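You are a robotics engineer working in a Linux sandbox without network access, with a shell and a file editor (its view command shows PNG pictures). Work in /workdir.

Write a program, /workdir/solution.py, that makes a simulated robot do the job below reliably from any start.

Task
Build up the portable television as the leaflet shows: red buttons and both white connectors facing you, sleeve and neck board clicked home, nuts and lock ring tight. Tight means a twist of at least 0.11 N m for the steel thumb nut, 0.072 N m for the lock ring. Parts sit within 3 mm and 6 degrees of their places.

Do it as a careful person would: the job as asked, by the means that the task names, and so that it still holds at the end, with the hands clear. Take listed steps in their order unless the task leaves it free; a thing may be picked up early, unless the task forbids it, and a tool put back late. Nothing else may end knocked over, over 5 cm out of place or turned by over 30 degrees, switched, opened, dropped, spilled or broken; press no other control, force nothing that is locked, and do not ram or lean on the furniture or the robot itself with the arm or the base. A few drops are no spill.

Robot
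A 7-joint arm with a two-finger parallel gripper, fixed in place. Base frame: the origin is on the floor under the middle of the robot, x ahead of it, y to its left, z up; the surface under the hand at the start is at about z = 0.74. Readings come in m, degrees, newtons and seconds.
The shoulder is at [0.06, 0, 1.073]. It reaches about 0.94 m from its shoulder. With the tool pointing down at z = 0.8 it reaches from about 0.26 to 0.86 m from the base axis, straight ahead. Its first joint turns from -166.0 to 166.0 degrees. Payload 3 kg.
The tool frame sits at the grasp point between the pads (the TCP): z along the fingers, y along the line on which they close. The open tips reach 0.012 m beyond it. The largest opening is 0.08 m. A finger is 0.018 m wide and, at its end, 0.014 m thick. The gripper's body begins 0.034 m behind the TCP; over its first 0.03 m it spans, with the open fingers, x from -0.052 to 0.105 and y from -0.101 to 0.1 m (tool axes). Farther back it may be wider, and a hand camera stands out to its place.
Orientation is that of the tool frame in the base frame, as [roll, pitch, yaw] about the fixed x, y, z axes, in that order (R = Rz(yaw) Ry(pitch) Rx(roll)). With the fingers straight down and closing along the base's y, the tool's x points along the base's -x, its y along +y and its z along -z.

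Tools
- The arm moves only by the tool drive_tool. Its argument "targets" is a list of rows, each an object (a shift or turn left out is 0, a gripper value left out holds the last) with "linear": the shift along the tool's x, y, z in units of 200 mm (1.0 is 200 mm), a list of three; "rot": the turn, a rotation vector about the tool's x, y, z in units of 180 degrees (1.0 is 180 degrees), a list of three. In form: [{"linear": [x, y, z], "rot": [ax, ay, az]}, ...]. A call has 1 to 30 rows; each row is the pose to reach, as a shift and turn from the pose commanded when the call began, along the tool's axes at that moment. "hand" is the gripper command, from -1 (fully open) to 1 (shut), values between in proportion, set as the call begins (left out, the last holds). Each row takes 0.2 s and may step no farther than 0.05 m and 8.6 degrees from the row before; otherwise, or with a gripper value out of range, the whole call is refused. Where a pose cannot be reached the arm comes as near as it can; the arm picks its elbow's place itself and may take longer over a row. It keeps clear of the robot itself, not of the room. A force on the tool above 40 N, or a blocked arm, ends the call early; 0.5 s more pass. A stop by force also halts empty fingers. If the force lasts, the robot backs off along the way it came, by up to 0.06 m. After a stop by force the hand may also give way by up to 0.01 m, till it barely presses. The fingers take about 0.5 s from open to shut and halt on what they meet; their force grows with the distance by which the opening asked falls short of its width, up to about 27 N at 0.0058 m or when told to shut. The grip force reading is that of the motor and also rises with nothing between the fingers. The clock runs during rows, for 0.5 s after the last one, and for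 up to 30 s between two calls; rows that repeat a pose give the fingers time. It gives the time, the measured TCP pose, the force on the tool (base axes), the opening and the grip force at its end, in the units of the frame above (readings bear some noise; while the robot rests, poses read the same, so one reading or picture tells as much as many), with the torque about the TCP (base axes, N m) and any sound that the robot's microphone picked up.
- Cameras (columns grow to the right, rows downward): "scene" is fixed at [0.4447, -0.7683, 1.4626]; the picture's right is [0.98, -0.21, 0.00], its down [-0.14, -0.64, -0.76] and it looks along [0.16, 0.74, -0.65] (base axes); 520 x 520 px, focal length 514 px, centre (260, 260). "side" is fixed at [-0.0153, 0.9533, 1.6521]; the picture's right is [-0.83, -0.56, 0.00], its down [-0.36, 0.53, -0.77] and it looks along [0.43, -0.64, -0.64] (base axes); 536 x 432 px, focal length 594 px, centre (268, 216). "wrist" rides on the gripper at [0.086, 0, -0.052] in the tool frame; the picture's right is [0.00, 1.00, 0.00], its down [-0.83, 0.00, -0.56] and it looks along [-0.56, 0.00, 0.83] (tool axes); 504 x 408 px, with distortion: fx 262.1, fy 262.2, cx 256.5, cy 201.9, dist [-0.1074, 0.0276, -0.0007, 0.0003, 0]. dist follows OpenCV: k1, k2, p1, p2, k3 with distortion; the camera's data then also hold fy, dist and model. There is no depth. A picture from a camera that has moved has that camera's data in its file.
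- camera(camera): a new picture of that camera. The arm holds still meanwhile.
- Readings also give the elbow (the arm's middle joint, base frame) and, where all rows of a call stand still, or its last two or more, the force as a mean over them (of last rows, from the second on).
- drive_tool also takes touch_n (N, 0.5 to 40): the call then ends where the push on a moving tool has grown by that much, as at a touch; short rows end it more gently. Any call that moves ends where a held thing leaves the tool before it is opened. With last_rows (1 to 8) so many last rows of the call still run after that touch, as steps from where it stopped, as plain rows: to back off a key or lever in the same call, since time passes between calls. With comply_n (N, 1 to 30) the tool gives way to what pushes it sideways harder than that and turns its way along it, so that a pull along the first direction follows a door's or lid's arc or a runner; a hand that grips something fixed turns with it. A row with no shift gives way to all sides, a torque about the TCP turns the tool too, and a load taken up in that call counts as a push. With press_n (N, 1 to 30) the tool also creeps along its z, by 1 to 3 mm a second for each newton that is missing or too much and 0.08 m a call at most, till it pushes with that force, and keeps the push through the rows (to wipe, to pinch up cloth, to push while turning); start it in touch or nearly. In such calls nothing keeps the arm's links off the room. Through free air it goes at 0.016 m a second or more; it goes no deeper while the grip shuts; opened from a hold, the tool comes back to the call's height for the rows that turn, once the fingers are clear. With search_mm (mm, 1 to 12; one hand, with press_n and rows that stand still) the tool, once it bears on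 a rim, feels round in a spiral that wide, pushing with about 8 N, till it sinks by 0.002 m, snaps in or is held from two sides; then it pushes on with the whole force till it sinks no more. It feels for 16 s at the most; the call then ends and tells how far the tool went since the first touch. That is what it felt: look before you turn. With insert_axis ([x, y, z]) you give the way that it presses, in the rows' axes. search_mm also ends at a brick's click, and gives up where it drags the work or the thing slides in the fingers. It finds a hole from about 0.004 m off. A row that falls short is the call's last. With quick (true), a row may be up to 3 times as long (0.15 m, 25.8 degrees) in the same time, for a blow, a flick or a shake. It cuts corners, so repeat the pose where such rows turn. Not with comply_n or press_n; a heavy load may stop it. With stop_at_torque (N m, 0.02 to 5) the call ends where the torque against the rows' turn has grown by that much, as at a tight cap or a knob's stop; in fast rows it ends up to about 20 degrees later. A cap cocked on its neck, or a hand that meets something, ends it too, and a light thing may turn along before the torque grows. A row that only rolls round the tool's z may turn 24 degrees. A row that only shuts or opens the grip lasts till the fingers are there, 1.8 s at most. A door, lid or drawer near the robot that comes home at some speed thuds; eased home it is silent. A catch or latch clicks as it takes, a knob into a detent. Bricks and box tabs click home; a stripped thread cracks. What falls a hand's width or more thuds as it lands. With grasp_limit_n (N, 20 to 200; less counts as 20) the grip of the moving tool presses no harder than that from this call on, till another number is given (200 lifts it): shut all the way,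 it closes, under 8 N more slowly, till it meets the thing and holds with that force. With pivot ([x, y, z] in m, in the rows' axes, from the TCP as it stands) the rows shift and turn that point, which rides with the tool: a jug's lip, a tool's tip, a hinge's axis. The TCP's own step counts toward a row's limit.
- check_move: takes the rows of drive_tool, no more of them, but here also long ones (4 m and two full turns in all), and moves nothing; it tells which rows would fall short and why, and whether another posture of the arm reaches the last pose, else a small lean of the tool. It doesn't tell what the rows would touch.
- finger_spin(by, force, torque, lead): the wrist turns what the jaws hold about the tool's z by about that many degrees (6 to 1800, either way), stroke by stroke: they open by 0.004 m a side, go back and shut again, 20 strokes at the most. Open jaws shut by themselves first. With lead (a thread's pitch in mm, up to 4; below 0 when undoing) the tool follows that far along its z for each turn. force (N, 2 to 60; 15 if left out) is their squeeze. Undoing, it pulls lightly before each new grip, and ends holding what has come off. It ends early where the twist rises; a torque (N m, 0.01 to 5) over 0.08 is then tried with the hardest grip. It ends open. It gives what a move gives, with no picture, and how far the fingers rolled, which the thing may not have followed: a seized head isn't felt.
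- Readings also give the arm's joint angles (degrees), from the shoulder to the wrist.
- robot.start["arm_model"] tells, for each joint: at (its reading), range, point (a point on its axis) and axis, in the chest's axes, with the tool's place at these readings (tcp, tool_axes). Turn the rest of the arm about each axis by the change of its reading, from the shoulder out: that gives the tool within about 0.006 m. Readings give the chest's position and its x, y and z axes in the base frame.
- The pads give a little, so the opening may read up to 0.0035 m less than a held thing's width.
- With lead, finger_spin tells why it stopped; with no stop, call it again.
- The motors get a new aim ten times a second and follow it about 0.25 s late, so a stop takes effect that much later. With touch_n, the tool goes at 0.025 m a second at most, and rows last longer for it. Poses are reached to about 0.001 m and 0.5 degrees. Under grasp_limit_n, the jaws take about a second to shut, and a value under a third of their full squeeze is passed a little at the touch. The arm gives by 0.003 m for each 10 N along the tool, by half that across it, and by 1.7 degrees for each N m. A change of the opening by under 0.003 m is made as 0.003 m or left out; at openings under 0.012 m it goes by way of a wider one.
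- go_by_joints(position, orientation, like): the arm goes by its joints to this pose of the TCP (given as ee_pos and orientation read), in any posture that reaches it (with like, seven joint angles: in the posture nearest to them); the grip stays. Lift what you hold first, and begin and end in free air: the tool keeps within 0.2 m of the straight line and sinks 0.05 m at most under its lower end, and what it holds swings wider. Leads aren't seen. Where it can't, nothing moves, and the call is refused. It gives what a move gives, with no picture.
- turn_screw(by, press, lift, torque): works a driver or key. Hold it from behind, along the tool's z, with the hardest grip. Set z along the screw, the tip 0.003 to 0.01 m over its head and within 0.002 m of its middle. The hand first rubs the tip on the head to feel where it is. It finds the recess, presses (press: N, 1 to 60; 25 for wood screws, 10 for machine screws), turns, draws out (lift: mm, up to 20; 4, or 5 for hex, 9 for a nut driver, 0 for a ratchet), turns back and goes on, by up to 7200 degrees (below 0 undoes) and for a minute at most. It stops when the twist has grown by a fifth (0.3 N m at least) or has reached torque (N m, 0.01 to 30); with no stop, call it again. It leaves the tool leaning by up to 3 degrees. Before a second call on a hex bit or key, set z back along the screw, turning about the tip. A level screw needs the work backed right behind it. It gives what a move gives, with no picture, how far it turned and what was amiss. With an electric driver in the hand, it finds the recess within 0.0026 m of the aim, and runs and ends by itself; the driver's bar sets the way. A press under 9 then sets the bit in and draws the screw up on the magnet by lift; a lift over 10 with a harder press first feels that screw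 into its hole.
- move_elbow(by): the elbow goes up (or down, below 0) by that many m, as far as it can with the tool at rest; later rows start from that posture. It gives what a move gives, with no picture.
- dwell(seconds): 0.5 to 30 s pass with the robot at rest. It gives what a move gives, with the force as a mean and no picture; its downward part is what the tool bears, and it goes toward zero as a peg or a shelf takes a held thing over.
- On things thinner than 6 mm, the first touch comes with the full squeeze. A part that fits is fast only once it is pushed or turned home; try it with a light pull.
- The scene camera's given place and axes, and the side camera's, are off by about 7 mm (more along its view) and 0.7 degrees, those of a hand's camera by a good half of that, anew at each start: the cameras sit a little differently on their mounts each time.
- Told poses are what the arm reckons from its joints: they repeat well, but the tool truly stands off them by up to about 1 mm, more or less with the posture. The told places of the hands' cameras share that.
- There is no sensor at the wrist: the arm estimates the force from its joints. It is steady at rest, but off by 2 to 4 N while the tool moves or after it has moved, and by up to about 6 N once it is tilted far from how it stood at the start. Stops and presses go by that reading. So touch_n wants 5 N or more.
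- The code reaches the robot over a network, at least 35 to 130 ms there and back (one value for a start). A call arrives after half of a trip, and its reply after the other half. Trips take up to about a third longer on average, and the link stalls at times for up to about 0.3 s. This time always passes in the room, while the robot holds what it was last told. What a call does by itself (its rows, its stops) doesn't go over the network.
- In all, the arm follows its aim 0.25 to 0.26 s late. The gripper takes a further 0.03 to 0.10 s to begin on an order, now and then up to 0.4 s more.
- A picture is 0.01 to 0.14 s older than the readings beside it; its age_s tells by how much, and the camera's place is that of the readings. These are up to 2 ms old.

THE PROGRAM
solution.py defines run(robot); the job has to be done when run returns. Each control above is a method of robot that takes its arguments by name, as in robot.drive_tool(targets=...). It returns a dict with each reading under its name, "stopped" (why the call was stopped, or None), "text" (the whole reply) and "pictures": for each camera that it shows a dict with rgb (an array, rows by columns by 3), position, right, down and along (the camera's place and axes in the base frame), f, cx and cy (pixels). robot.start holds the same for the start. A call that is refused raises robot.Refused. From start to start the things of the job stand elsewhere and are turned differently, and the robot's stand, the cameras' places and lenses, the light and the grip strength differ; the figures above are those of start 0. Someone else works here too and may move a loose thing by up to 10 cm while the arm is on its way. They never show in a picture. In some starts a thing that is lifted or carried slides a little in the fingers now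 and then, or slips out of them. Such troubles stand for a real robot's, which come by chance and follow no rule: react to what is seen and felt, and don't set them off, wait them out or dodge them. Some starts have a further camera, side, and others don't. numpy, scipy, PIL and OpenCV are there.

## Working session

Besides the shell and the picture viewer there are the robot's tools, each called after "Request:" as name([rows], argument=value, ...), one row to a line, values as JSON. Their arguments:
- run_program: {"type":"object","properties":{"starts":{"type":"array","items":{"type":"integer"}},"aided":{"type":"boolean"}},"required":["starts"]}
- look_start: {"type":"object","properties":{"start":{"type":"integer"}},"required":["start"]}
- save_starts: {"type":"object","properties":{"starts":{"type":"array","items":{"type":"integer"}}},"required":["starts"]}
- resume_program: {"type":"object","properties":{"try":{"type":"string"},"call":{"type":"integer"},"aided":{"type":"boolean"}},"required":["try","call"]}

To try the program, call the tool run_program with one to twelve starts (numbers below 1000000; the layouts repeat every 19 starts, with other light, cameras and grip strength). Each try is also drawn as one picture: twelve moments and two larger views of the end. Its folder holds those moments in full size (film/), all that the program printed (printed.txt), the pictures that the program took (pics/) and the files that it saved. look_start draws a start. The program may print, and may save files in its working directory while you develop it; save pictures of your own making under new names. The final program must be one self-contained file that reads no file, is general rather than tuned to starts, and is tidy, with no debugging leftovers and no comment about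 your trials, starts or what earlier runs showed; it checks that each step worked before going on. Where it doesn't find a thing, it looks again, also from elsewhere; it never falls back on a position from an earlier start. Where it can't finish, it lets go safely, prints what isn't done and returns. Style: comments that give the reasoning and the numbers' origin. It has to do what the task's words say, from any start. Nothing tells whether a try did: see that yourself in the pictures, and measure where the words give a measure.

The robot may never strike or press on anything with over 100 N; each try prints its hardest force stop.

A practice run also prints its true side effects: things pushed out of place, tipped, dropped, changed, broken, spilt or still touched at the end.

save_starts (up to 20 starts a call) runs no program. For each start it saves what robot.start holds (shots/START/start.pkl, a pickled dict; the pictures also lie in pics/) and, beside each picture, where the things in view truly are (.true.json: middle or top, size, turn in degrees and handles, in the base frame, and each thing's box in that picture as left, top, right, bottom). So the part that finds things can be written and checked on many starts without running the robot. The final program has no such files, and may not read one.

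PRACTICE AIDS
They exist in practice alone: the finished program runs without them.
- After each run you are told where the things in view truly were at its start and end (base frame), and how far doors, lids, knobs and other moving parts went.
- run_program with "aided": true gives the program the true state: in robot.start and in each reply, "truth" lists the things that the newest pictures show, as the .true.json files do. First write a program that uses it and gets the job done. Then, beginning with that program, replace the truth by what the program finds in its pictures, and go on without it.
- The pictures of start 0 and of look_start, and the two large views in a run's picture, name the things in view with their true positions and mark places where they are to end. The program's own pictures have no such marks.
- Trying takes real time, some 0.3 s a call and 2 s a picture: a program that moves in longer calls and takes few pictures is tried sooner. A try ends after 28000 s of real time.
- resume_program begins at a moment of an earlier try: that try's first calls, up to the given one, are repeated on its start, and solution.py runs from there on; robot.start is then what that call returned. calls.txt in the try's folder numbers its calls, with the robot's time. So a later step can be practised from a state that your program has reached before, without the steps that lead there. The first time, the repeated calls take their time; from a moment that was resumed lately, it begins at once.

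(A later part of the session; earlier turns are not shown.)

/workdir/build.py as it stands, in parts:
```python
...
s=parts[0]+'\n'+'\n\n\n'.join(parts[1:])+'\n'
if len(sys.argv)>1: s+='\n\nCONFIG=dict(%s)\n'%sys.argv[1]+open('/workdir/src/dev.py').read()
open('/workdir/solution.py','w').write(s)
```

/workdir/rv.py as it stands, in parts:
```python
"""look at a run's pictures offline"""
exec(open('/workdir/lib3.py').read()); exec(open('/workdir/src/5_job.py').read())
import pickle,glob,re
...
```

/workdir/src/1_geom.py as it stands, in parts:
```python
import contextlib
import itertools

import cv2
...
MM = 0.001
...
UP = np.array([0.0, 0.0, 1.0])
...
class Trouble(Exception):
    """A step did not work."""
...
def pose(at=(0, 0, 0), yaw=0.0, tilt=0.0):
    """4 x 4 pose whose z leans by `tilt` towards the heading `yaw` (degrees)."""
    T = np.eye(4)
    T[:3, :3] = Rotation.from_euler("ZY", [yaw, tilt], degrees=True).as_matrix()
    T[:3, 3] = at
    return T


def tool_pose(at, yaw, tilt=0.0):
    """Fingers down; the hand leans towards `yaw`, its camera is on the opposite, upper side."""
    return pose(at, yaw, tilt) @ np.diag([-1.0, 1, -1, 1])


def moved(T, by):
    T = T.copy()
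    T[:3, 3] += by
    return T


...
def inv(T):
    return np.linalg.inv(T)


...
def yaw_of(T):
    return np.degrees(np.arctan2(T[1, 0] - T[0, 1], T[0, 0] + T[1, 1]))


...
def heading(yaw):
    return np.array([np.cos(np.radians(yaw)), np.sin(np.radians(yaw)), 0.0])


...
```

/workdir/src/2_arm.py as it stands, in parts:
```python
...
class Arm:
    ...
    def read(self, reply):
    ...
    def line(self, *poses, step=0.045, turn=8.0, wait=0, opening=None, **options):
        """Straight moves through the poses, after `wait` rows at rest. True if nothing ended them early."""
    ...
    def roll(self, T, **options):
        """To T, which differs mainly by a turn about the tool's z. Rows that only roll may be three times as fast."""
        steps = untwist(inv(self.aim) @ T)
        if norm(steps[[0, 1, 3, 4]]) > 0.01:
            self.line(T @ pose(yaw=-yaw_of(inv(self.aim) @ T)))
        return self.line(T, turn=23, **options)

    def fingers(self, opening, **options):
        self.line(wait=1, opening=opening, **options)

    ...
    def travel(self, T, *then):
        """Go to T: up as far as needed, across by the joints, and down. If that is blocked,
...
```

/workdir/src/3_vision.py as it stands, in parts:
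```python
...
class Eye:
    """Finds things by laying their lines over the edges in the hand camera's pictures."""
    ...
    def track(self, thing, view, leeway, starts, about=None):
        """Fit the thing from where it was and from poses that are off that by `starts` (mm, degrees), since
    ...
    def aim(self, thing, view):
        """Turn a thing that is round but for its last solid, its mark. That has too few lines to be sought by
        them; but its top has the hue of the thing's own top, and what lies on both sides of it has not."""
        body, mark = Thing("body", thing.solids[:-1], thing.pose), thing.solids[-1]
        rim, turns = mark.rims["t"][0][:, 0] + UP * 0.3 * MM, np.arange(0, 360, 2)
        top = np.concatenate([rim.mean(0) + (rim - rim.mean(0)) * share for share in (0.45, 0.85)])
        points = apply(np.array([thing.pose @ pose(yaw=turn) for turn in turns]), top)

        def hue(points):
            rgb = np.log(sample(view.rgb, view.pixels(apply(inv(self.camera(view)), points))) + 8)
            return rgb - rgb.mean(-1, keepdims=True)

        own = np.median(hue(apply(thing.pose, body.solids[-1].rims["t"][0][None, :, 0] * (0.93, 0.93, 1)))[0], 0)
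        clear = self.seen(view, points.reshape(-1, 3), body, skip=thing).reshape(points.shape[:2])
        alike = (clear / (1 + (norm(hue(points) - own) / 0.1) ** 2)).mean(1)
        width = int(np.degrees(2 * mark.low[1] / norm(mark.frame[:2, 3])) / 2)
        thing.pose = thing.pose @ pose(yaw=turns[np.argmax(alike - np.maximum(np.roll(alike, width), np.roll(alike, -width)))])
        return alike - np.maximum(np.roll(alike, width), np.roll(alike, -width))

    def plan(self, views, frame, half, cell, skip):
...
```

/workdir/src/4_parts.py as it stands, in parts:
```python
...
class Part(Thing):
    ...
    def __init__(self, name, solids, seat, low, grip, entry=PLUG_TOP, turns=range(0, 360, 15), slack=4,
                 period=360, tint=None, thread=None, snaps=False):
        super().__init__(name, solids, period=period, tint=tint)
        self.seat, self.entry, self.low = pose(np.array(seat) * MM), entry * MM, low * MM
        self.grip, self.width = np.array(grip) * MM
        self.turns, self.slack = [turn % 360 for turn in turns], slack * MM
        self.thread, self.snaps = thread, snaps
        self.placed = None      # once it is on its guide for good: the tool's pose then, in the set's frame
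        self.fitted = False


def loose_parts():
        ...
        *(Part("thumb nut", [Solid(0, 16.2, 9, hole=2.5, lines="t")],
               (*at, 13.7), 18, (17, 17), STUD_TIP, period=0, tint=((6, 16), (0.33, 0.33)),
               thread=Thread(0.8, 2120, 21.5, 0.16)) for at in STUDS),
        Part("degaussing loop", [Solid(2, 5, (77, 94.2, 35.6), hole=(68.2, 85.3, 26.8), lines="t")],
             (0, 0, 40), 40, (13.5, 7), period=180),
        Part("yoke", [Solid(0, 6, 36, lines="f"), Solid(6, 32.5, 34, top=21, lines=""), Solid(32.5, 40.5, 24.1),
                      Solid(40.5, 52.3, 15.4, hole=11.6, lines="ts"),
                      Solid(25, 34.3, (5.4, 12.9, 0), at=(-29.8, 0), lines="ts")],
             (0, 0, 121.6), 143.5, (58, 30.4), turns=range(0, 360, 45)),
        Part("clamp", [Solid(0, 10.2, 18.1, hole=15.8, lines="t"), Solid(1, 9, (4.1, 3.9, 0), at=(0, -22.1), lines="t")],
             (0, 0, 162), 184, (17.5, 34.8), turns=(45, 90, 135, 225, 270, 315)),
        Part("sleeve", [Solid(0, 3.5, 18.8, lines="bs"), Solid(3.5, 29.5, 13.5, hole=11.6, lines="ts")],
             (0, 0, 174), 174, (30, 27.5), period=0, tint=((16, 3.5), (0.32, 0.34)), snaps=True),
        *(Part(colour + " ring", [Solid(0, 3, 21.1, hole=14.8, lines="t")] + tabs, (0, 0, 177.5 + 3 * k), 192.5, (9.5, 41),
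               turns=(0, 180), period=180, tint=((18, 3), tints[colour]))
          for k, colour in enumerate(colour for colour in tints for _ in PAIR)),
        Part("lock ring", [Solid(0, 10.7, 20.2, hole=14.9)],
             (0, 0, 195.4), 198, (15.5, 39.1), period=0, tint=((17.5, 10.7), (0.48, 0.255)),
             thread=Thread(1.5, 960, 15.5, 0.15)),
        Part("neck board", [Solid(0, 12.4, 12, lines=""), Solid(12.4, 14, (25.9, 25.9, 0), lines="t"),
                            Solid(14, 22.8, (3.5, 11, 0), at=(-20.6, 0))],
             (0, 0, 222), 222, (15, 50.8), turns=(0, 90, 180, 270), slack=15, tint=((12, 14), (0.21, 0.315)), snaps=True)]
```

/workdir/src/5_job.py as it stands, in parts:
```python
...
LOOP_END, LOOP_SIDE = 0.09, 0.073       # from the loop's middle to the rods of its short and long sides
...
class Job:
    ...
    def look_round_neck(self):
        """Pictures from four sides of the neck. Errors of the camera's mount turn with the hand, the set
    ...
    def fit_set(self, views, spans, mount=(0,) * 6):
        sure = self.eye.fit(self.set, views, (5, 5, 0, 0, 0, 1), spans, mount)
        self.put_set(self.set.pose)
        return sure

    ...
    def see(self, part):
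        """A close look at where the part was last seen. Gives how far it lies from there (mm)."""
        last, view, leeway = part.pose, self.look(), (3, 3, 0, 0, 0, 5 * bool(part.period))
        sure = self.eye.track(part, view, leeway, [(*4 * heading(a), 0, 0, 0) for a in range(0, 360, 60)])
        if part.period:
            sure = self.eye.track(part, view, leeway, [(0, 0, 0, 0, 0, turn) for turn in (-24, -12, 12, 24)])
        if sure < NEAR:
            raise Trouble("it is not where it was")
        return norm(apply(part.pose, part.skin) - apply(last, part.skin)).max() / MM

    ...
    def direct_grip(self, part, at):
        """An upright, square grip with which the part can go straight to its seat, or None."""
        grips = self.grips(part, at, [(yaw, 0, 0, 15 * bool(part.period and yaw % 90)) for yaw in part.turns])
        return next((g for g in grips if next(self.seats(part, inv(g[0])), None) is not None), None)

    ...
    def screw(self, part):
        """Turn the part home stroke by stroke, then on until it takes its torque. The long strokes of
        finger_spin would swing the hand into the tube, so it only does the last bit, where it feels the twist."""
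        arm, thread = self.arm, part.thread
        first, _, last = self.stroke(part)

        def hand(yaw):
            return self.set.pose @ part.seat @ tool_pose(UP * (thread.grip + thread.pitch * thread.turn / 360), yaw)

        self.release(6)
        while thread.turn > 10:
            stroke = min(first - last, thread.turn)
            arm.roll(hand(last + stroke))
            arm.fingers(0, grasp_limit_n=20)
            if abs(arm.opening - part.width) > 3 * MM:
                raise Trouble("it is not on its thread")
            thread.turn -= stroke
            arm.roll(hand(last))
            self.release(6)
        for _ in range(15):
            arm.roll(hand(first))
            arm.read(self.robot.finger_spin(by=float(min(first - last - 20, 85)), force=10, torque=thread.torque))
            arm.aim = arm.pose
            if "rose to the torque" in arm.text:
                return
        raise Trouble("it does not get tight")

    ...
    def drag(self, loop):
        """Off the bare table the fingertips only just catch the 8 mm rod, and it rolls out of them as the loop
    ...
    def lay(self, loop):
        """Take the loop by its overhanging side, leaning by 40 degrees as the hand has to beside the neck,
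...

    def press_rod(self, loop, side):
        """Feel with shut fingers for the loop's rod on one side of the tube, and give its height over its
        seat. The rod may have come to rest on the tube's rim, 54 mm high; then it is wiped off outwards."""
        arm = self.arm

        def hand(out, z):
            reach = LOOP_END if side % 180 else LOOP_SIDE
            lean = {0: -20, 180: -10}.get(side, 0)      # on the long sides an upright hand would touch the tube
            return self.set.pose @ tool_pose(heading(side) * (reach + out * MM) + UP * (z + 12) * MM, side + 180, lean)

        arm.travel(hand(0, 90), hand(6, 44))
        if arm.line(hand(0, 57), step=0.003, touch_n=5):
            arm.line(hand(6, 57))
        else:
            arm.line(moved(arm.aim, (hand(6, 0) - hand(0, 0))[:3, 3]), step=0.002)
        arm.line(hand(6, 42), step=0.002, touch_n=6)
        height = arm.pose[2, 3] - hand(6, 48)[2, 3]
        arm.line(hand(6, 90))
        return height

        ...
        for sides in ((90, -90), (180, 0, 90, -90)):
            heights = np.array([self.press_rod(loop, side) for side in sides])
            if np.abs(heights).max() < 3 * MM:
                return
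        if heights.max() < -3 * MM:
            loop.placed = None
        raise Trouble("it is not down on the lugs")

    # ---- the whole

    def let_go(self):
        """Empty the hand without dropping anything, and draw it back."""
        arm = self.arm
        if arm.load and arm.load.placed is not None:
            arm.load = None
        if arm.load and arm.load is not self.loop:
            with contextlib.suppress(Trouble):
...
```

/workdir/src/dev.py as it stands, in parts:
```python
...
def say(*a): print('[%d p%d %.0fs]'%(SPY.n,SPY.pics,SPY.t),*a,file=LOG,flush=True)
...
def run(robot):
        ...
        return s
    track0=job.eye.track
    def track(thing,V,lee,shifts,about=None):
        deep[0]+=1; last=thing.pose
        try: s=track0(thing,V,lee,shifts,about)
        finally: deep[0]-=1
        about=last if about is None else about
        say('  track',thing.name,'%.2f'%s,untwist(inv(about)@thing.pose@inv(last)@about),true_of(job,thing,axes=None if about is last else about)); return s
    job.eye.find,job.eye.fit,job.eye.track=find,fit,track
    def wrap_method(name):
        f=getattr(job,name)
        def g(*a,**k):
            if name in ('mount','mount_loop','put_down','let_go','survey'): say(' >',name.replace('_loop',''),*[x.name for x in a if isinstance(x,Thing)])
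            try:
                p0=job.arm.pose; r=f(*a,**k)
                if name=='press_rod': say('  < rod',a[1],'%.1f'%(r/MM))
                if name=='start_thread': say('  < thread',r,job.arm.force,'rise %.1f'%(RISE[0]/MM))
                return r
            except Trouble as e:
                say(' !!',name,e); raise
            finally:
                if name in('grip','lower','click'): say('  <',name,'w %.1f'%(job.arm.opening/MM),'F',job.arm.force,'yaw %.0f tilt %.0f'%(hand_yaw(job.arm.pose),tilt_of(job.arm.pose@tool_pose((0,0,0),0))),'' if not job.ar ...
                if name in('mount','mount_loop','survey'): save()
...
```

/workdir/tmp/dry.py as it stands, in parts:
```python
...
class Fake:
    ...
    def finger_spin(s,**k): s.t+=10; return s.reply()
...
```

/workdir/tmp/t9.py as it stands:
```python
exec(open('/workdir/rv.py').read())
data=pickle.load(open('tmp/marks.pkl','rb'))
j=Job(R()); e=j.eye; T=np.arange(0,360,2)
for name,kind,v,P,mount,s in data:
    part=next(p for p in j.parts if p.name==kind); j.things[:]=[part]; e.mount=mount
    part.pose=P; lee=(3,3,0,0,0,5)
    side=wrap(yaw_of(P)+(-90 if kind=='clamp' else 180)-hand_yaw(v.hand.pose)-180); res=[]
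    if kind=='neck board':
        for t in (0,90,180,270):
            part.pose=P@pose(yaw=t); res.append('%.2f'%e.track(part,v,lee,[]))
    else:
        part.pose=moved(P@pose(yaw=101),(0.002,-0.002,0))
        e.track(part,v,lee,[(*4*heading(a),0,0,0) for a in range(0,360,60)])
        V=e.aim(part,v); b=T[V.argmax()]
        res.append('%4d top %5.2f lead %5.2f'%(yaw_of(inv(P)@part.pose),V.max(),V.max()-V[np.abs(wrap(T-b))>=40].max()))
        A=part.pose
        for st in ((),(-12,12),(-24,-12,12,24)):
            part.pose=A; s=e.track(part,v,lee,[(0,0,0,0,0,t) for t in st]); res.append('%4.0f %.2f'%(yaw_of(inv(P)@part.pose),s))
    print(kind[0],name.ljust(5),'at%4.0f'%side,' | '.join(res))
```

```bash
cd /workdir && python3 - <<'E'
s=open('src/3_vision.py').read()
s=s.replace('''        thing.pose = thing.pose @ pose(yaw=turns[np.argmax(alike - np.maximum(np.roll(alike, width), np.roll(alike, -width)))])
        return alike - np.maximum(np.roll(alike, width), np.roll(alike, -width))
''','''        beside = np.maximum(np.roll(alike, width), np.roll(alike, -width))
        thing.pose = thing.pose @ pose(yaw=turns[np.argmax(alike - beside)])
''')
open('src/3_vision.py','w').write(s)
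s=open('src/4_parts.py').read()
s=s.replace('''                 period=360, tint=None, thread=None, snaps=False):''','''                 period=360, body=None, tint=None, thread=None, snaps=False):''')
s=s.replace('''        self.thread, self.snaps = thread, snaps
''','''        self.body, self.thread, self.snaps = body, thread, snaps
''')
s=s.replace("(58, 30.4), turns=range(0, 360, 45))","(58, 30.4), turns=range(0, 360, 45), body=\"round\")")
s=s.replace("turns=(45, 90, 135, 225, 270, 315))","turns=(45, 90, 135, 225, 270, 315), body=\"round\")")
s=s.replace("turns=(0, 90, 180, 270), slack=15, tint=((12, 14), (0.21, 0.315)), snaps=True)","turns=(0, 90, 180, 270), slack=15, body=\"square\",\n             tint=((12, 14), (0.21, 0.315)), snaps=True)")
open('src/4_parts.py','w').write(s)
s=open('src/5_job.py').read()
s=s.replace('''        if part.period:
            sure = self.eye.track(part, view, leeway, [(0, 0, 0, 0, 0, turn) for turn in (-24, -12, 12, 24)])
''','''        if part.body == "round":
            self.eye.aim(part, view)
        if part.period:
            turns = (-24, -12, 12, 24) + (90, 180, 270) * (part.body == "square")
            sure = self.eye.track(part, view, leeway, [(0, 0, 0, 0, 0, turn) for turn in turns])
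''')
s=s.replace('''        grips = self.grips(part, at, [(yaw, 0, 0, 15 * bool(part.period and yaw % 90)) for yaw in part.turns])
''','''        mark = part.solids[-1].frame[:3, 3] * (part.body == "round")    # best on the camera's side, where it shows
        grips = self.grips(part, at, [(yaw, 0, 0, 15 * bool(part.period and yaw % 90) + 40 * (heading(yaw) @ mark > MM))
                                      for yaw in part.turns])
''')
s=s.replace('''        for _ in range(15):
            arm.roll(hand(first))
            arm.read(self.robot.finger_spin(by=float(min(first - last - 20, 85)), force=10, torque=thread.torque))
''','''        for torque in [thread.torque] * 3 + [0.8 * thread.torque] * 9:      # a weak grip slips before the full torque
            arm.roll(hand(first))
            arm.read(self.robot.finger_spin(by=float(min(first - last - 20, 85)), force=30, torque=torque))
''')
open('src/5_job.py','w').write(s)
E
grep -h "END degau" runs/039*/log.txt runs/042*/log.txt | cut -d' ' -f4- ; grep -h -A3 "< rod" runs/042_start1902/log.txt | cut -c1-170 | head -20; grep -c "finger_spin" runs/042*/calls.txt
```

```text
END degaussing loop true [-1.7 -4.8 -3. ] yaw -1 tilt 4
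END degaussing loop true [-2.4 -3.2 -3. ] yaw -1 tilt 4
END degaussing loop true [-0.7  2.1 -2. ] yaw 0 tilt 0
END degaussing loop true [-1.4 -1.6 -2. ] yaw -0 tilt 0
END degaussing loop true [-0.3 -1.  -2. ] yaw 0 tilt 0
END degaussing loop true [-0.3 -2.  -2. ] yaw -1 tilt 0
END degaussing loop true [-0.7 -2.6 -2. ] yaw -0 tilt 0
END degaussing loop true [ 0.1 -0.8 -2. ] yaw 0 tilt 0
END degaussing loop true [ 1.3 -3.  -2. ] yaw 0 tilt 0
END degaussing loop true [-0.4 -1.  -2. ] yaw -1 tilt 0
END degaussing loop true [-0.5 -1.6 -2. ] yaw 0 tilt 0
[405 p48 642s]   < rod 90 0.5
[411 p48 657s]      * drive_tool ['stopped in row 7: touch'] [ 625.9 -176.2  800.3] [-0.4  0.5  1.7]
[412 p48 658s]   < rod -90 0.3
[412 p48 658s]  > mount yoke
[417 p49 665s]   track yoke 0.66 [ 0.1 -0.3  0.   0.   0.  -1.1] true [-0.4  0.5  0. ] yaw 0 tilt 0
[417 p49 665s]   track yoke 0.66 [ 0.   0.   0.   0.   0.  -0.1] true [-0.4  0.5  0. ] yaw 1 tilt 0
runs/042_start1902/calls.txt:5
runs/042_start1903/calls.txt:52
runs/042_start1904/calls.txt:23
runs/042_start1909/calls.txt:6
runs/042_start1913/calls.txt:5
runs/042_start1914/calls.txt:5
runs/042_start1915/calls.txt:44
runs/042_start1917/calls.txt:5
```

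```bash
cd /workdir && python3 - <<'E'
s=open('src/5_job.py').read()
a=s.index('    def press_rod(self'); b=s.index('    # ---- the whole')
s=s[:a]+'''    def at_rod(self, side, out, z):
        """The tool pose with the fingertips z mm high and `out` mm outside the loop's rod on one side of the tube."""
        reach = LOOP_END if side % 180 else LOOP_SIDE
        lean = {0: -20, 180: -10}.get(side, 0)      # on the long sides an upright hand would touch the tube
        return self.set.pose @ tool_pose(heading(side) * (reach + out * MM) + UP * (z + 12) * MM, side + 180, lean)

    def press_rod(self, side):
        """Feel with shut fingers for the loop's rod on one side of the tube, and give its height over its
        seat. The rod may have come to rest on the tube's rim, 54 mm high; then it is wiped off outwards."""
        arm, hand = self.arm, functools.partial(self.at_rod, side)
        arm.travel(hand(0, 90), hand(6, 44))
        if arm.line(hand(0, 57), step=0.003, touch_n=5):
            arm.line(hand(6, 57))
        else:
            arm.line(moved(arm.aim, (hand(6, 0) - hand(0, 0))[:3, 3]), step=0.002)
        arm.line(hand(6, 42), step=0.002, touch_n=6)
        height = arm.pose[2, 3] - hand(6, 48)[2, 3]
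        arm.line(hand(6, 90))
        return height

    def nudge_rod(self, side):
        """The loop has over 2 mm of play. Push it towards the middle with the fingers' edge, which
        meets a rod that is in its place at 13 mm: half a finger and half the rod."""
        arm, hand = self.arm, functools.partial(self.at_rod, side)
        arm.travel(hand(18, 90), hand(18, 39))
        if arm.line(hand(18, 55)) and arm.line(hand(18, 39), touch_n=6):
            arm.line(hand(13.5, 39), step=0.002, touch_n=6)
        arm.line(hand(18, 42), hand(18, 90))

    def mount_loop(self, loop):
        """Black on the dark shell, a loop that hangs on the tube's rim looks like one that is down on
        the lugs. So it is checked by touch: on its short sides, and if one is high, on all."""
        if loop.placed is None:
            self.drag(loop)
            self.lay(loop)
        self.arm.fingers(0)
        self.fit_set(self.look_round_neck(), (10, 7, 5, 3, 2, 1.5))
        for sides in ((90, -90), (180, 0, 90, -90)):
            heights = np.array([self.press_rod(side) for side in sides])
            if np.abs(heights).max() < 3 * MM:
                self.nudge_rod(-90)
                return self.nudge_rod(90)
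        if heights.max() < -3 * MM:
            loop.placed = None
        raise Trouble("it is not down on the lugs")

'''+s[b:]
open('src/5_job.py','w').write(s)
s=open('src/1_geom.py').read().replace("import contextlib\n","import contextlib\nimport functools\n")
open('src/1_geom.py','w').write(s)
s=open('src/dev.py').read().replace("say('  < rod',a[1],","say('  < rod',a[0],")
s=s.replace("    job.eye.find,job.eye.fit,job.eye.track=find,fit,track\n","""    job.eye.find,job.eye.fit,job.eye.track=find,fit,track
    aim0=job.eye.aim
    def aim(thing,v):
        last=thing.pose; aim0(thing,v); say('  aim',thing.name,'%.0f'%yaw_of(inv(last)@thing.pose))
    job.eye.aim=aim
""")
open('src/dev.py','w').write(s)
E
python3 build.py "x=1" && cat tmp/dry.py | head -40 && time python3 tmp/dry.py 190 193 2>&1 | tail -12
```

```text
exec(open('/workdir/tmp/ov.py').read().split("if __name__=='__main__':\n    ims")[0])
class Fake:
    class Refused(Exception): pass
    def __init__(s):
        s.q=np.array([[22.1, -36.2, 0.4, 148.4, 0.3, 67.8, 22.2]]); s.T=forward(s.q)[0][0]; s.w=0.08; s.t=0; s.start=s.reply(); s.width=0; s.said=0
    def reply(s,x=''): return {'orientation':Rotation.from_matrix(s.T[:3,:3]).as_euler('xyz',degrees=True),'ee_pos':s.T[:3,3].copy(),'joint angles':s.q[0],'opening':s.w,'wrist_force':[0,0,0],'torque':[0,0,0],'text':'snap rose to the torque','time':s.t}
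    def drive_tool(s,targets,hand=None,**k):
        T0=s.T
        for r in targets:
            last=s.T; s.T=T0@twist(np.r_[np.array(r['linear'])*200,np.array(r['rot'])*180]); s.q,ok=follow(s.q,s.T); s.t+=max(0.2,norm((s.T-last)[:3,3])/0.025*('touch_n' in k))
            if not ok[0] and s.said!=s.width: s.said=s.width; print('!! not reached',s.width,s.T[:3,3],s.q)
        if hand is not None: s.w=max(s.width,(1-hand)*0.04)
        s.t+=0.6; return s.reply()
    def go_by_joints(s,position,orientation,like):
        s.t+=0.6+np.abs(s.q-like).max()/37; s.q=np.array([like]); s.T=forward(s.q)[0][0]; return s.reply()
    def finger_spin(s,**k): s.t+=10; return s.reply()
    def dwell(s,seconds): s.t+=seconds; return s.reply()
class V0:
    def __init__(s,T): s.hand=Thing('h',hand_shape(0.01),T)
for n in map(int,sys.argv[1:]):
    j0,N,L,V=restored(n); del V,L; F=Fake(); j=Job(F)
    for t,u in zip(j.things,j0.things): t.pose=u.pose
    j.arm.edge=j0.arm.edge; j.look=lambda: (F.dwell(0.7),V0(j.arm.pose))[1]; j.see=lambda p: 0*len([j.look()]); j.eye.fit=j.eye.track=lambda *a,**k: 0.5; j.arm.pose=j.arm.aim
    log=[]; pd=j.put_down
    def put_down(p): log.append('%s(t%d y%d r%.0f)'%(p.name[:6],tilt_of(j.arm.aim@tool_pose((0,0,0),0)),hand_yaw(inv(j.arm.grasp))%90,j.arm.hand_room(raised(j.arm.aim,-0.04)[None],p.width+0.008,[p])[0]/MM)); pd(p)
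    st,pr=j.start_thread,j.press_rod; j.start_thread=lambda p:(st(p),True)[1]; j.press_rod=lambda *a:0*pr(*a)
    j.put_down=put_down; t0=time.time()
    for p in j.parts:
        F.width=p.width
        try: (j.mount_loop if p is j.loop else j.mount)(p)
        except Exception as e:
            log.append('\n   FAIL %s %r at %s\n'%(p.name,e,p.pose[:2,3])); j.arm.load=None; p.pose=j.set.pose@p.seat; p.placed=np.eye(4)
            if not isinstance(e,Trouble): import traceback; traceback.print_exc()
    print(n,n%19,'sim %.0f cpu %.0f'%(F.t,time.time()-t0),*log)
190 0 sim 749 cpu 23 thumb (t9 y30 r8) yoke(t10 y44 r50) neck b(t20 y89 r25)
193 3 sim 730 cpu 19 yoke(t20 y44 r8) neck b(t19 y89 r25)
real	0m43.426s
user	0m43.272s
sys	0m0.280s
```

Request:
run_program(starts=[1905,1907,1908,1911,1912,1916,1918,1919], aided=true)

```text
start 1905: the program ran to its end; ended at 994 s after 662 calls; force stops 0; side effects: none; picture: runs/045_start1905/film.png
truly, at the start (base frame, m): oval speaker middle [0.388, 0.101, 0.754], turned 7.0 degrees; button board middle [0.711, -0.27, 0.768], turned -90.0 degrees; degaussing loop middle [0.482, 0.328, 0.744], turned 97.0 degrees; deflection yoke middle [0.787, 0.274, 0.766], turned 161.0 degrees; yoke clamp middle [0.769, -0.193, 0.745], turned -110.0 degrees; purity ring middle [0.635, -0.31, 0.761], turned -90.0 degrees; purity ring middle [0.555, -0.24, 0.761], turned -90.0 degrees; four-pole ring middle [0.555, -0.38, 0.761], turned -90.0 degrees; four-pole ring middle [0.635, -0.24, 0.761], turned -90.0 degrees; six-pole ring middle [0.555, -0.31, 0.761], turned -90.0 degrees; six-pole ring middle [0.635, -0.38, 0.761], turned -90.0 degrees; steel thumb nut middle [0.781, 0.057, 0.748], turned -54.0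 degrees; steel thumb nut middle [0.86, 0.1, 0.748], turned -60.0 degrees; magnet sleeve middle [0.762, -0.302, 0.755], turned 56.0 degrees; lock ring middle [0.746, -0.446, 0.745], turned -48.0 degrees; neck board middle [0.819, 0.174, 0.751], turned -32.0 degrees
truly, at the end (base frame, m): oval speaker middle [0.625, -0.125, 0.766], turned 90.0 degrees; button board middle [0.529, 0.02, 0.764], turned -90.0 degrees; degaussing loop middle [0.623, 0.019, 0.784], turned 90.0 degrees; deflection yoke middle [0.625, 0.019, 0.888], turned -89.0 degrees; yoke clamp middle [0.625, 0.015, 0.907], turned -89.0 degrees; purity ring middle [0.624, 0.019, 0.92], turned -90.0 degrees; purity ring middle [0.624, 0.019, 0.922], turned -90.0 degrees; four-pole ring middle [0.624, 0.019, 0.928], turned -90.0 degrees; four-pole ring middle [0.625, 0.019, 0.925], turned -90.0 degrees; six-pole ring middle [0.625, 0.019, 0.933], turned -90.0 degrees; six-pole ring middle [0.625, 0.019, 0.931], turned -90.0 degrees; steel thumb nut middle [0.675, -0.126, 0.762], turned 72.0 degrees; steel thumb nut middle [0.575, -0.126, 0.762], turned 154.0 degrees; magnet sleeve middle [0.625, 0.019, 0.929], turned 161.0 degrees; lock ring middle [0.625, 0.019, 0.94], turned 165.0 degrees; neck board middle [0.625, 0.019, 0.973], turned -90.0 degrees
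end 994 s, 69 pictures

start 1907: the program ran to its end; ended at 1103 s after 708 calls; force stops 0; side effects: none; picture: runs/045_start1907/film.png
truly, at the start (base frame, m): oval speaker middle [0.764, 0.184, 0.754], turned -84.0 degrees; button board middle [0.711, -0.27, 0.768], turned -90.0 degrees; degaussing loop middle [0.548, 0.351, 0.744], turned 70.0 degrees; deflection yoke middle [0.799, 0.334, 0.766], turned -66.0 degrees; yoke clamp middle [0.709, -0.449, 0.745], turned 168.0 degrees; purity ring middle [0.635, -0.31, 0.761], turned -90.0 degrees; purity ring middle [0.555, -0.24, 0.761], turned -90.0 degrees; four-pole ring middle [0.555, -0.38, 0.761], turned -90.0 degrees; four-pole ring middle [0.635, -0.24, 0.761], turned -90.0 degrees; six-pole ring middle [0.555, -0.31, 0.761], turned -90.0 degrees; six-pole ring middle [0.635, -0.38, 0.761], turned -90.0 degrees; steel thumb nut middle [0.479, -0.222, 0.748], turned -128.0 degrees; steel thumb nut middle [0.418, -0.013, 0.748], turned 149.0 degrees; magnet sleeve middle [0.765, -0.319, 0.755], turned 20.0 degrees; lock ring middle [0.356, -0.273, 0.745], turned 162.0 degrees; neck board middle [0.885, 0.165, 0.751], turned -60.0 degrees
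truly, at the end (base frame, m): oval speaker middle [0.626, -0.125, 0.766], turned -90.0 degrees; button board middle [0.529, 0.021, 0.764], turned -90.0 degrees; degaussing loop middle [0.624, 0.02, 0.784], turned -90.0 degrees; deflection yoke middle [0.625, 0.021, 0.888], turned -90.0 degrees; yoke clamp middle [0.626, 0.017, 0.907], turned -89.0 degrees; purity ring middle [0.625, 0.02, 0.92], turned -90.0 degrees; purity ring middle [0.625, 0.02, 0.922], turned -90.0 degrees; four-pole ring middle [0.625, 0.02, 0.928], turned -91.0 degrees; four-pole ring middle [0.625, 0.02, 0.925], turned -92.0 degrees; six-pole ring middle [0.625, 0.02, 0.933], turned -91.0 degrees; six-pole ring middle [0.625, 0.02, 0.931], turned -91.0 degrees; steel thumb nut middle [0.575, -0.125, 0.762], turned -54.0 degrees; steel thumb nut middle [0.675, -0.125, 0.762], turned -151.0 degrees; magnet sleeve middle [0.625, 0.02, 0.929], turned 110.0 degrees; lock ring middle [0.625, 0.02, 0.94], turned -136.0 degrees; neck board middle [0.625, 0.02, 0.973], turned -90.0 degrees
yoke: the fingers did not get it
end 1103 s, 84 pictures

start 1908: the program ran to its end; ended at 970 s after 650 calls; force stops 0; side effects: none; picture: runs/045_start1908/film.png
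truly, at the start (base frame, m): oval speaker middle [0.766, 0.224, 0.754], turned -95.0 degrees; button board middle [0.711, -0.27, 0.768], turned -90.0 degrees; degaussing loop middle [0.531, 0.289, 0.744], turned 35.0 degrees; deflection yoke middle [0.725, 0.329, 0.766], turned 138.0 degrees; yoke clamp middle [0.778, -0.235, 0.745], turned -97.0 degrees; purity ring middle [0.635, -0.31, 0.761], turned -90.0 degrees; purity ring middle [0.555, -0.24, 0.761], turned -90.0 degrees; four-pole ring middle [0.555, -0.38, 0.761], turned -90.0 degrees; four-pole ring middle [0.635, -0.24, 0.761], turned -90.0 degrees; six-pole ring middle [0.555, -0.31, 0.761], turned -90.0 degrees; six-pole ring middle [0.635, -0.38, 0.761], turned -90.0 degrees; steel thumb nut middle [0.79, 0.077, 0.748], turned 86.0 degrees; steel thumb nut middle [0.774, -0.313, 0.748], turned 52.0 degrees; magnet sleeve middle [0.784, -0.114, 0.755], turned -53.0 degrees; lock ring middle [0.767, -0.443, 0.745], turned -98.0 degrees; neck board middle [0.87, 0.091, 0.751], turned 49.0 degrees
truly, at the end (base frame, m): oval speaker middle [0.625, -0.125, 0.766], turned -90.0 degrees; button board middle [0.529, 0.02, 0.764], turned -90.0 degrees; degaussing loop middle [0.625, 0.019, 0.784], turned -91.0 degrees; deflection yoke middle [0.625, 0.019, 0.888], turned -89.0 degrees; yoke clamp middle [0.625, 0.016, 0.907], turned -90.0 degrees; purity ring middle [0.625, 0.02, 0.92], turned -90.0 degrees; purity ring middle [0.625, 0.02, 0.922], turned -90.0 degrees; four-pole ring middle [0.625, 0.02, 0.928], turned -90.0 degrees; four-pole ring middle [0.625, 0.019, 0.925], turned -90.0 degrees; six-pole ring middle [0.625, 0.02, 0.933], turned -90.0 degrees; six-pole ring middle [0.625, 0.02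, 0.931], turned -90.0 degrees; steel thumb nut middle [0.575, -0.125, 0.762], turned -144.0 degrees; steel thumb nut middle [0.675, -0.125, 0.762], turned 119.0 degrees; magnet sleeve middle [0.625, 0.02, 0.929], turned 37.0 degrees; lock ring middle [0.625, 0.02, 0.94], turned 111.0 degrees; neck board middle [0.625, 0.02, 0.973], turned -90.0 degrees
end 970 s, 69 pictures

start 1911: the program ran to its end; ended at 992 s after 656 calls; force stops 0; side effects: none; picture: runs/045_start1911/film.png
truly, at the start (base frame, m): oval speaker middle [0.723, 0.158, 0.754], turned -171.0 degrees; button board middle [0.711, -0.37, 0.768], turned -90.0 degrees; degaussing loop middle [0.54, 0.203, 0.744], turned 99.0 degrees; deflection yoke middle [0.711, 0.295, 0.766], turned 142.0 degrees; yoke clamp middle [0.772, -0.141, 0.745], turned 47.0 degrees; purity ring middle [0.635, -0.41, 0.761], turned -90.0 degrees; purity ring middle [0.555, -0.34, 0.761], turned -90.0 degrees; four-pole ring middle [0.555, -0.48, 0.761], turned -90.0 degrees; four-pole ring middle [0.635, -0.34, 0.761], turned -90.0 degrees; six-pole ring middle [0.555, -0.41, 0.761], turned -90.0 degrees; six-pole ring middle [0.635, -0.48, 0.761], turned -90.0 degrees; steel thumb nut middle [0.637, -0.297, 0.748], turned 34.0 degrees; steel thumb nut middle [0.77, -0.213, 0.748], turned -143.0 degrees; magnet sleeve middle [0.626, -0.538, 0.755], turned 9.0 degrees; lock ring middle [0.763, -0.395, 0.745], turned -57.0 degrees; neck board middle [0.79, -0.002, 0.751], turned -43.0 degrees
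truly, at the end (base frame, m): oval speaker middle [0.624, -0.224, 0.766], turned -90.0 degrees; button board middle [0.529, -0.079, 0.764], turned -90.0 degrees; degaussing loop middle [0.624, -0.08, 0.784], turned 90.0 degrees; deflection yoke middle [0.625, -0.08, 0.888], turned -89.0 degrees; yoke clamp middle [0.625, -0.084, 0.907], turned -89.0 degrees; purity ring middle [0.625, -0.079, 0.92], turned -90.0 degrees; purity ring middle [0.625, -0.079, 0.922], turned -90.0 degrees; four-pole ring middle [0.625, -0.079, 0.925], turned -90.0 degrees; four-pole ring middle [0.625, -0.079, 0.928], turned -90.0 degrees; six-pole ring middle [0.625, -0.08, 0.933], turned -90.0 degrees; six-pole ring middle [0.625, -0.08, 0.931], turned -90.0 degrees; steel thumb nut middle [0.675, -0.225, 0.762], turned 39.0 degrees; steel thumb nut middle [0.575, -0.224, 0.762], turned -79.0 degrees; magnet sleeve middle [0.625, -0.079, 0.929], turned 69.0 degrees; lock ring middle [0.625, -0.079, 0.94], turned 138.0 degrees; neck board middle [0.625, -0.079, 0.973], turned -90.0 degrees
end 992 s, 70 pictures

start 1912: the program ran to its end; ended at 1035 s after 685 calls; force stops 0; side effects: none; picture: runs/045_start1912/film.png
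truly, at the start (base frame, m): oval speaker middle [0.858, 0.26, 0.754], turned -162.0 degrees; button board middle [0.711, -0.27, 0.768], turned -90.0 degrees; degaussing loop middle [0.551, 0.282, 0.744], turned 69.0 degrees; deflection yoke middle [0.724, 0.331, 0.766], turned 141.0 degrees; yoke clamp middle [0.789, -0.168, 0.745], turned -7.0 degrees; purity ring middle [0.637, -0.31, 0.761], turned -97.0 degrees; purity ring middle [0.555, -0.24, 0.761], turned -90.0 degrees; four-pole ring middle [0.555, -0.38, 0.761], turned -90.0 degrees; four-pole ring middle [0.635, -0.24, 0.761], turned -90.0 degrees; six-pole ring middle [0.555, -0.31, 0.761], turned -90.0 degrees; six-pole ring middle [0.635, -0.38, 0.761], turned -90.0 degrees; steel thumb nut middle [0.772, 0.102, 0.748], turned -147.0 degrees; steel thumb nut middle [0.853, 0.089, 0.748], turned 143.0 degrees; magnet sleeve middle [0.764, -0.348, 0.755], turned -153.0 degrees; lock ring middle [0.661, -0.453, 0.745], turned 15.0 degrees; neck board middle [0.787, -0.003, 0.751], turned -74.0 degrees
truly, at the end (base frame, m): oval speaker middle [0.625, -0.124, 0.766], turned 90.0 degrees; button board middle [0.529, 0.021, 0.764], turned -90.0 degrees; degaussing loop middle [0.626, 0.019, 0.784], turned -91.0 degrees; deflection yoke middle [0.625, 0.02, 0.888], turned -92.0 degrees; yoke clamp middle [0.625, 0.016, 0.907], turned -93.0 degrees; purity ring middle [0.625, 0.02, 0.92], turned -90.0 degrees; purity ring middle [0.625, 0.02, 0.922], turned -90.0 degrees; four-pole ring middle [0.625, 0.02, 0.925], turned -90.0 degrees; four-pole ring middle [0.625, 0.02, 0.928], turned -90.0 degrees; six-pole ring middle [0.625, 0.02, 0.933], turned -90.0 degrees; six-pole ring middle [0.625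, 0.02, 0.931], turned -90.0 degrees; steel thumb nut middle [0.674, -0.125, 0.762], turned -109.0 degrees; steel thumb nut middle [0.574, -0.125, 0.762], turned -178.0 degrees; magnet sleeve middle [0.625, 0.02, 0.929], turned -63.0 degrees; lock ring middle [0.625, 0.02, 0.94], turned 60.0 degrees; neck board middle [0.625, 0.02, 0.973], turned -90.0 degrees
end 1035 s, 69 pictures

start 1916: the program ran to its end; ended at 979 s after 660 calls; force stops 0; side effects: none; picture: runs/045_start1916/film.png
truly, at the start (base frame, m): oval speaker middle [0.875, 0.239, 0.754], turned -119.0 degrees; button board middle [0.711, -0.27, 0.768], turned -90.0 degrees; degaussing loop middle [0.42, 0.272, 0.744], turned 102.0 degrees; deflection yoke middle [0.682, 0.255, 0.766], turned 106.0 degrees; yoke clamp middle [0.735, -0.43, 0.745], turned 139.0 degrees; purity ring middle [0.636, -0.309, 0.761], turned -87.0 degrees; purity ring middle [0.555, -0.24, 0.761], turned -90.0 degrees; four-pole ring middle [0.556, -0.38, 0.761], turned -88.0 degrees; four-pole ring middle [0.635, -0.24, 0.761], turned -90.0 degrees; six-pole ring middle [0.555, -0.31, 0.761], turned -90.0 degrees; six-pole ring middle [0.635, -0.38, 0.761], turned -90.0 degrees; steel thumb nut middle [0.748, 0.171, 0.748], turned -171.0 degrees; steel thumb nut middle [0.461, -0.171, 0.748], turned 29.0 degrees; magnet sleeve middle [0.451, -0.375, 0.755], turned -24.0 degrees; lock ring middle [0.632, -0.447, 0.745], turned 44.0 degrees; neck board middle [0.81, 0.12, 0.751], turned 63.0 degrees
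truly, at the end (base frame, m): oval speaker middle [0.625, -0.126, 0.766], turned 90.0 degrees; button board middle [0.529, 0.019, 0.764], turned -90.0 degrees; degaussing loop middle [0.625, 0.02, 0.784], turned 90.0 degrees; deflection yoke middle [0.626, 0.019, 0.888], turned -90.0 degrees; yoke clamp middle [0.626, 0.016, 0.907], turned -89.0 degrees; purity ring middle [0.625, 0.02, 0.92], turned -90.0 degrees; purity ring middle [0.625, 0.02, 0.922], turned -90.0 degrees; four-pole ring middle [0.625, 0.019, 0.925], turned -90.0 degrees; four-pole ring middle [0.625, 0.019, 0.928], turned -90.0 degrees; six-pole ring middle [0.626, 0.02, 0.933], turned -90.0 degrees; six-pole ring middle [0.626, 0.02, 0.931], turned -89.0 degrees; steel thumb nut middle [0.575, -0.126, 0.762], turned -151.0 degrees; steel thumb nut middle [0.675, -0.126, 0.762], turned 102.0 degrees; magnet sleeve middle [0.625, 0.019, 0.929], turned 44.0 degrees; lock ring middle [0.625, 0.019, 0.94], turned 76.0 degrees; neck board middle [0.625, 0.019, 0.973], turned -89.0 degrees
end 979 s, 69 pictures

start 1918: the program ran to its end; ended at 1310 s after 860 calls; force stops 2, the hardest at 40 N; side effects: none; picture: runs/045_start1918/film.png
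truly, at the start (base frame, m): oval speaker middle [0.782, 0.156, 0.754], turned -169.0 degrees; button board middle [0.711, -0.27, 0.768], turned -90.0 degrees; degaussing loop middle [0.513, 0.346, 0.744], turned 73.0 degrees; deflection yoke middle [0.837, 0.285, 0.766], turned -11.0 degrees; yoke clamp middle [0.389, -0.046, 0.745], turned 10.0 degrees; purity ring middle [0.635, -0.31, 0.761], turned -90.0 degrees; purity ring middle [0.555, -0.24, 0.761], turned -90.0 degrees; four-pole ring middle [0.554, -0.379, 0.761], turned -92.0 degrees; four-pole ring middle [0.635, -0.24, 0.761], turned -90.0 degrees; six-pole ring middle [0.555, -0.31, 0.761], turned -90.0 degrees; six-pole ring middle [0.635, -0.38, 0.761], turned -90.0 degrees; steel thumb nut middle [0.685, 0.168, 0.748], turned 1.0 degrees; steel thumb nut middle [0.789, -0.301, 0.748], turned -29.0 degrees; magnet sleeve middle [0.492, -0.453, 0.755], turned 53.0 degrees; lock ring middle [0.787, -0.399, 0.745], turned 128.0 degrees; neck board middle [0.777, -0.018, 0.751], turned -54.0 degrees
truly, at the end (base frame, m): oval speaker middle [0.626, -0.124, 0.766], turned -90.0 degrees; button board middle [0.529, 0.02, 0.764], turned -90.0 degrees; degaussing loop middle [0.624, 0.019, 0.784], turned -90.0 degrees; deflection yoke middle [0.626, 0.02, 0.888], turned -89.0 degrees; yoke clamp middle [0.626, 0.016, 0.907], turned -90.0 degrees; purity ring middle [0.625, 0.02, 0.92], turned -90.0 degrees; purity ring middle [0.625, 0.02, 0.922], turned -90.0 degrees; four-pole ring middle [0.625, 0.02, 0.925], turned -90.0 degrees; four-pole ring middle [0.625, 0.02, 0.928], turned -90.0 degrees; six-pole ring middle [0.399, 0.039, 0.741], turned -45.0 degrees; six-pole ring middle [0.626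, 0.02, 0.931], turned -88.0 degrees; steel thumb nut middle [0.675, -0.125, 0.762], turned 176.0 degrees; steel thumb nut middle [0.575, -0.125, 0.762], turned 53.0 degrees; magnet sleeve middle [0.625, 0.02, 0.929], turned 128.0 degrees; lock ring middle [0.787, -0.399, 0.745], turned 128.0 degrees; neck board middle [0.777, -0.018, 0.751], turned -54.0 degrees
clamp: there is no free way
white ring: it does not go down to its seat
white ring: the fingers met something
white ring: the arm met something
white ring: the arm met something
white ring: the fingers met something
end 1310 s, 135 pictures

start 1919: the program ran to its end; ended at 1061 s after 721 calls; force stops 0; side effects: none; picture: runs/045_start1919/film.png
truly, at the start (base frame, m): oval speaker middle [0.758, 0.3, 0.754], turned -81.0 degrees; button board middle [0.711, -0.22, 0.768], turned -90.0 degrees; degaussing loop middle [0.551, 0.369, 0.744], turned 49.0 degrees; deflection yoke middle [0.737, 0.441, 0.766], turned 73.0 degrees; yoke clamp middle [0.773, -0.203, 0.745], turned -97.0 degrees; purity ring middle [0.635, -0.26, 0.761], turned -90.0 degrees; purity ring middle [0.555, -0.19, 0.761], turned -90.0 degrees; four-pole ring middle [0.555, -0.33, 0.761], turned -90.0 degrees; four-pole ring middle [0.635, -0.19, 0.761], turned -90.0 degrees; six-pole ring middle [0.555, -0.26, 0.761], turned -90.0 degrees; six-pole ring middle [0.635, -0.33, 0.761], turned -90.0 degrees; steel thumb nut middle [0.757, 0.031, 0.748], turned 20.0 degrees; steel thumb nut middle [0.754, 0.179, 0.748], turned 60.0 degrees; magnet sleeve middle [0.764, -0.267, 0.755], turned 172.0 degrees; lock ring middle [0.559, -0.402, 0.745], turned -115.0 degrees; neck board middle [0.868,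 0.206, 0.751], turned -75.0 degrees
truly, at the end (base frame, m): oval speaker middle [0.625, -0.075, 0.766], turned -90.0 degrees; button board middle [0.529, 0.071, 0.764], turned -90.0 degrees; degaussing loop middle [0.624, 0.07, 0.784], turned -90.0 degrees; deflection yoke middle [0.625, 0.07, 0.888], turned -90.0 degrees; yoke clamp middle [0.625, 0.066, 0.907], turned -90.0 degrees; purity ring middle [0.625, 0.07, 0.92], turned -90.0 degrees; purity ring middle [0.625, 0.07, 0.922], turned -90.0 degrees; four-pole ring middle [0.625, 0.07, 0.928], turned -91.0 degrees; four-pole ring middle [0.625, 0.07, 0.925], turned -91.0 degrees; six-pole ring middle [0.625, 0.07, 0.933], turned -91.0 degrees; six-pole ring middle [0.625, 0.07, 0.931], turned -91.0 degrees; steel thumb nut middle [0.575, -0.075, 0.762], turned 68.0 degrees; steel thumb nut middle [0.675, -0.075, 0.762], turned 159.0 degrees; magnet sleeve middle [0.625, 0.07, 0.929], turned -98.0 degrees; lock ring middle [0.625, 0.07, 0.94], turned -68.0 degrees; neck board middle [0.625, 0.07, 0.973], turned -90.0 degrees
speaker: it is not where it was
end 1060 s, 85 pictures
```

```bash
cd /workdir; python3 an.py 045 | cut -c1-170; grep -c finger_spin runs/045*/calls.txt
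```

```text
== 045_start1905
== 045_start1907
  367 p33 yoke !! mount the fingers did not get it
== 045_start1908
== 045_start1911
  202 p25 thumb  track thumb nut 0.47 [2.1 0 -1.6 0 0 -0] true [-2.8 -1. 0.7] yaw 0 tilt 0
  295 p27 degaus track degaussing loop 0.40 [-4.8 -0.2 0 0 0 -0] true [4.6 0.4 -2.] yaw 0 tilt 0
  295 p27 degaus track degaussing loop 0.43 [0 0 0 0 0 -0] true [4.6 0.4 -2.] yaw 0 tilt 0
  361 p33 yoke track yoke 0.60 [-0.1 0.9 0 0 0 -0.8] true [-0.4 -0.3 0] yaw -97 tilt 0
== 045_start1912
== 045_start1916
== 045_start1918
  393 p36 clamp !! mount there is no free way
  638 p73 white  catches 13 < lower w 41.0 F [-8.8 -1.5 -3.3] yaw 0 tilt 0 foot [0.5 0.1 197.3]
  638 p73 white  !! mount it does not go down to its seat
  695 p88 white  !! mount the fingers met something
  747 p103 white  * ['r1: the force on the tool passed its limit at 40 N '] [399.8 39.3 753.] [-1.5 -1.2 -1.8]
  747 p103 white  !! mount the arm met something
  799 p118 white  * ['r1: the force on the tool passed its limit at 40 N '] [400.1 39.4 752.8] [-1.3 -2.4 0.2]
  799 p118 white  !! mount the arm met something
  851 p133 white  !! mount the fingers met something
== 045_start1919
  67 p18 speake track speaker 0.07 [-3.8 -4.7 0 0 0 2.2] true [-60.9 -49.8 0] yaw -1 tilt 0
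  67 p18 speake track speaker 0.10 [-0.7 -0.9 0 0 0 -1.3] true [-59.2 -50.2 0] yaw 0 tilt 0
  67 p18 speake !! mount it is not where it was
runs/045_start1905/calls.txt:6
runs/045_start1907/calls.txt:6
runs/045_start1908/calls.txt:5
runs/045_start1911/calls.txt:5
runs/045_start1912/calls.txt:6
runs/045_start1916/calls.txt:6
runs/045_start1918/calls.txt:4
runs/045_start1919/calls.txt:6
```

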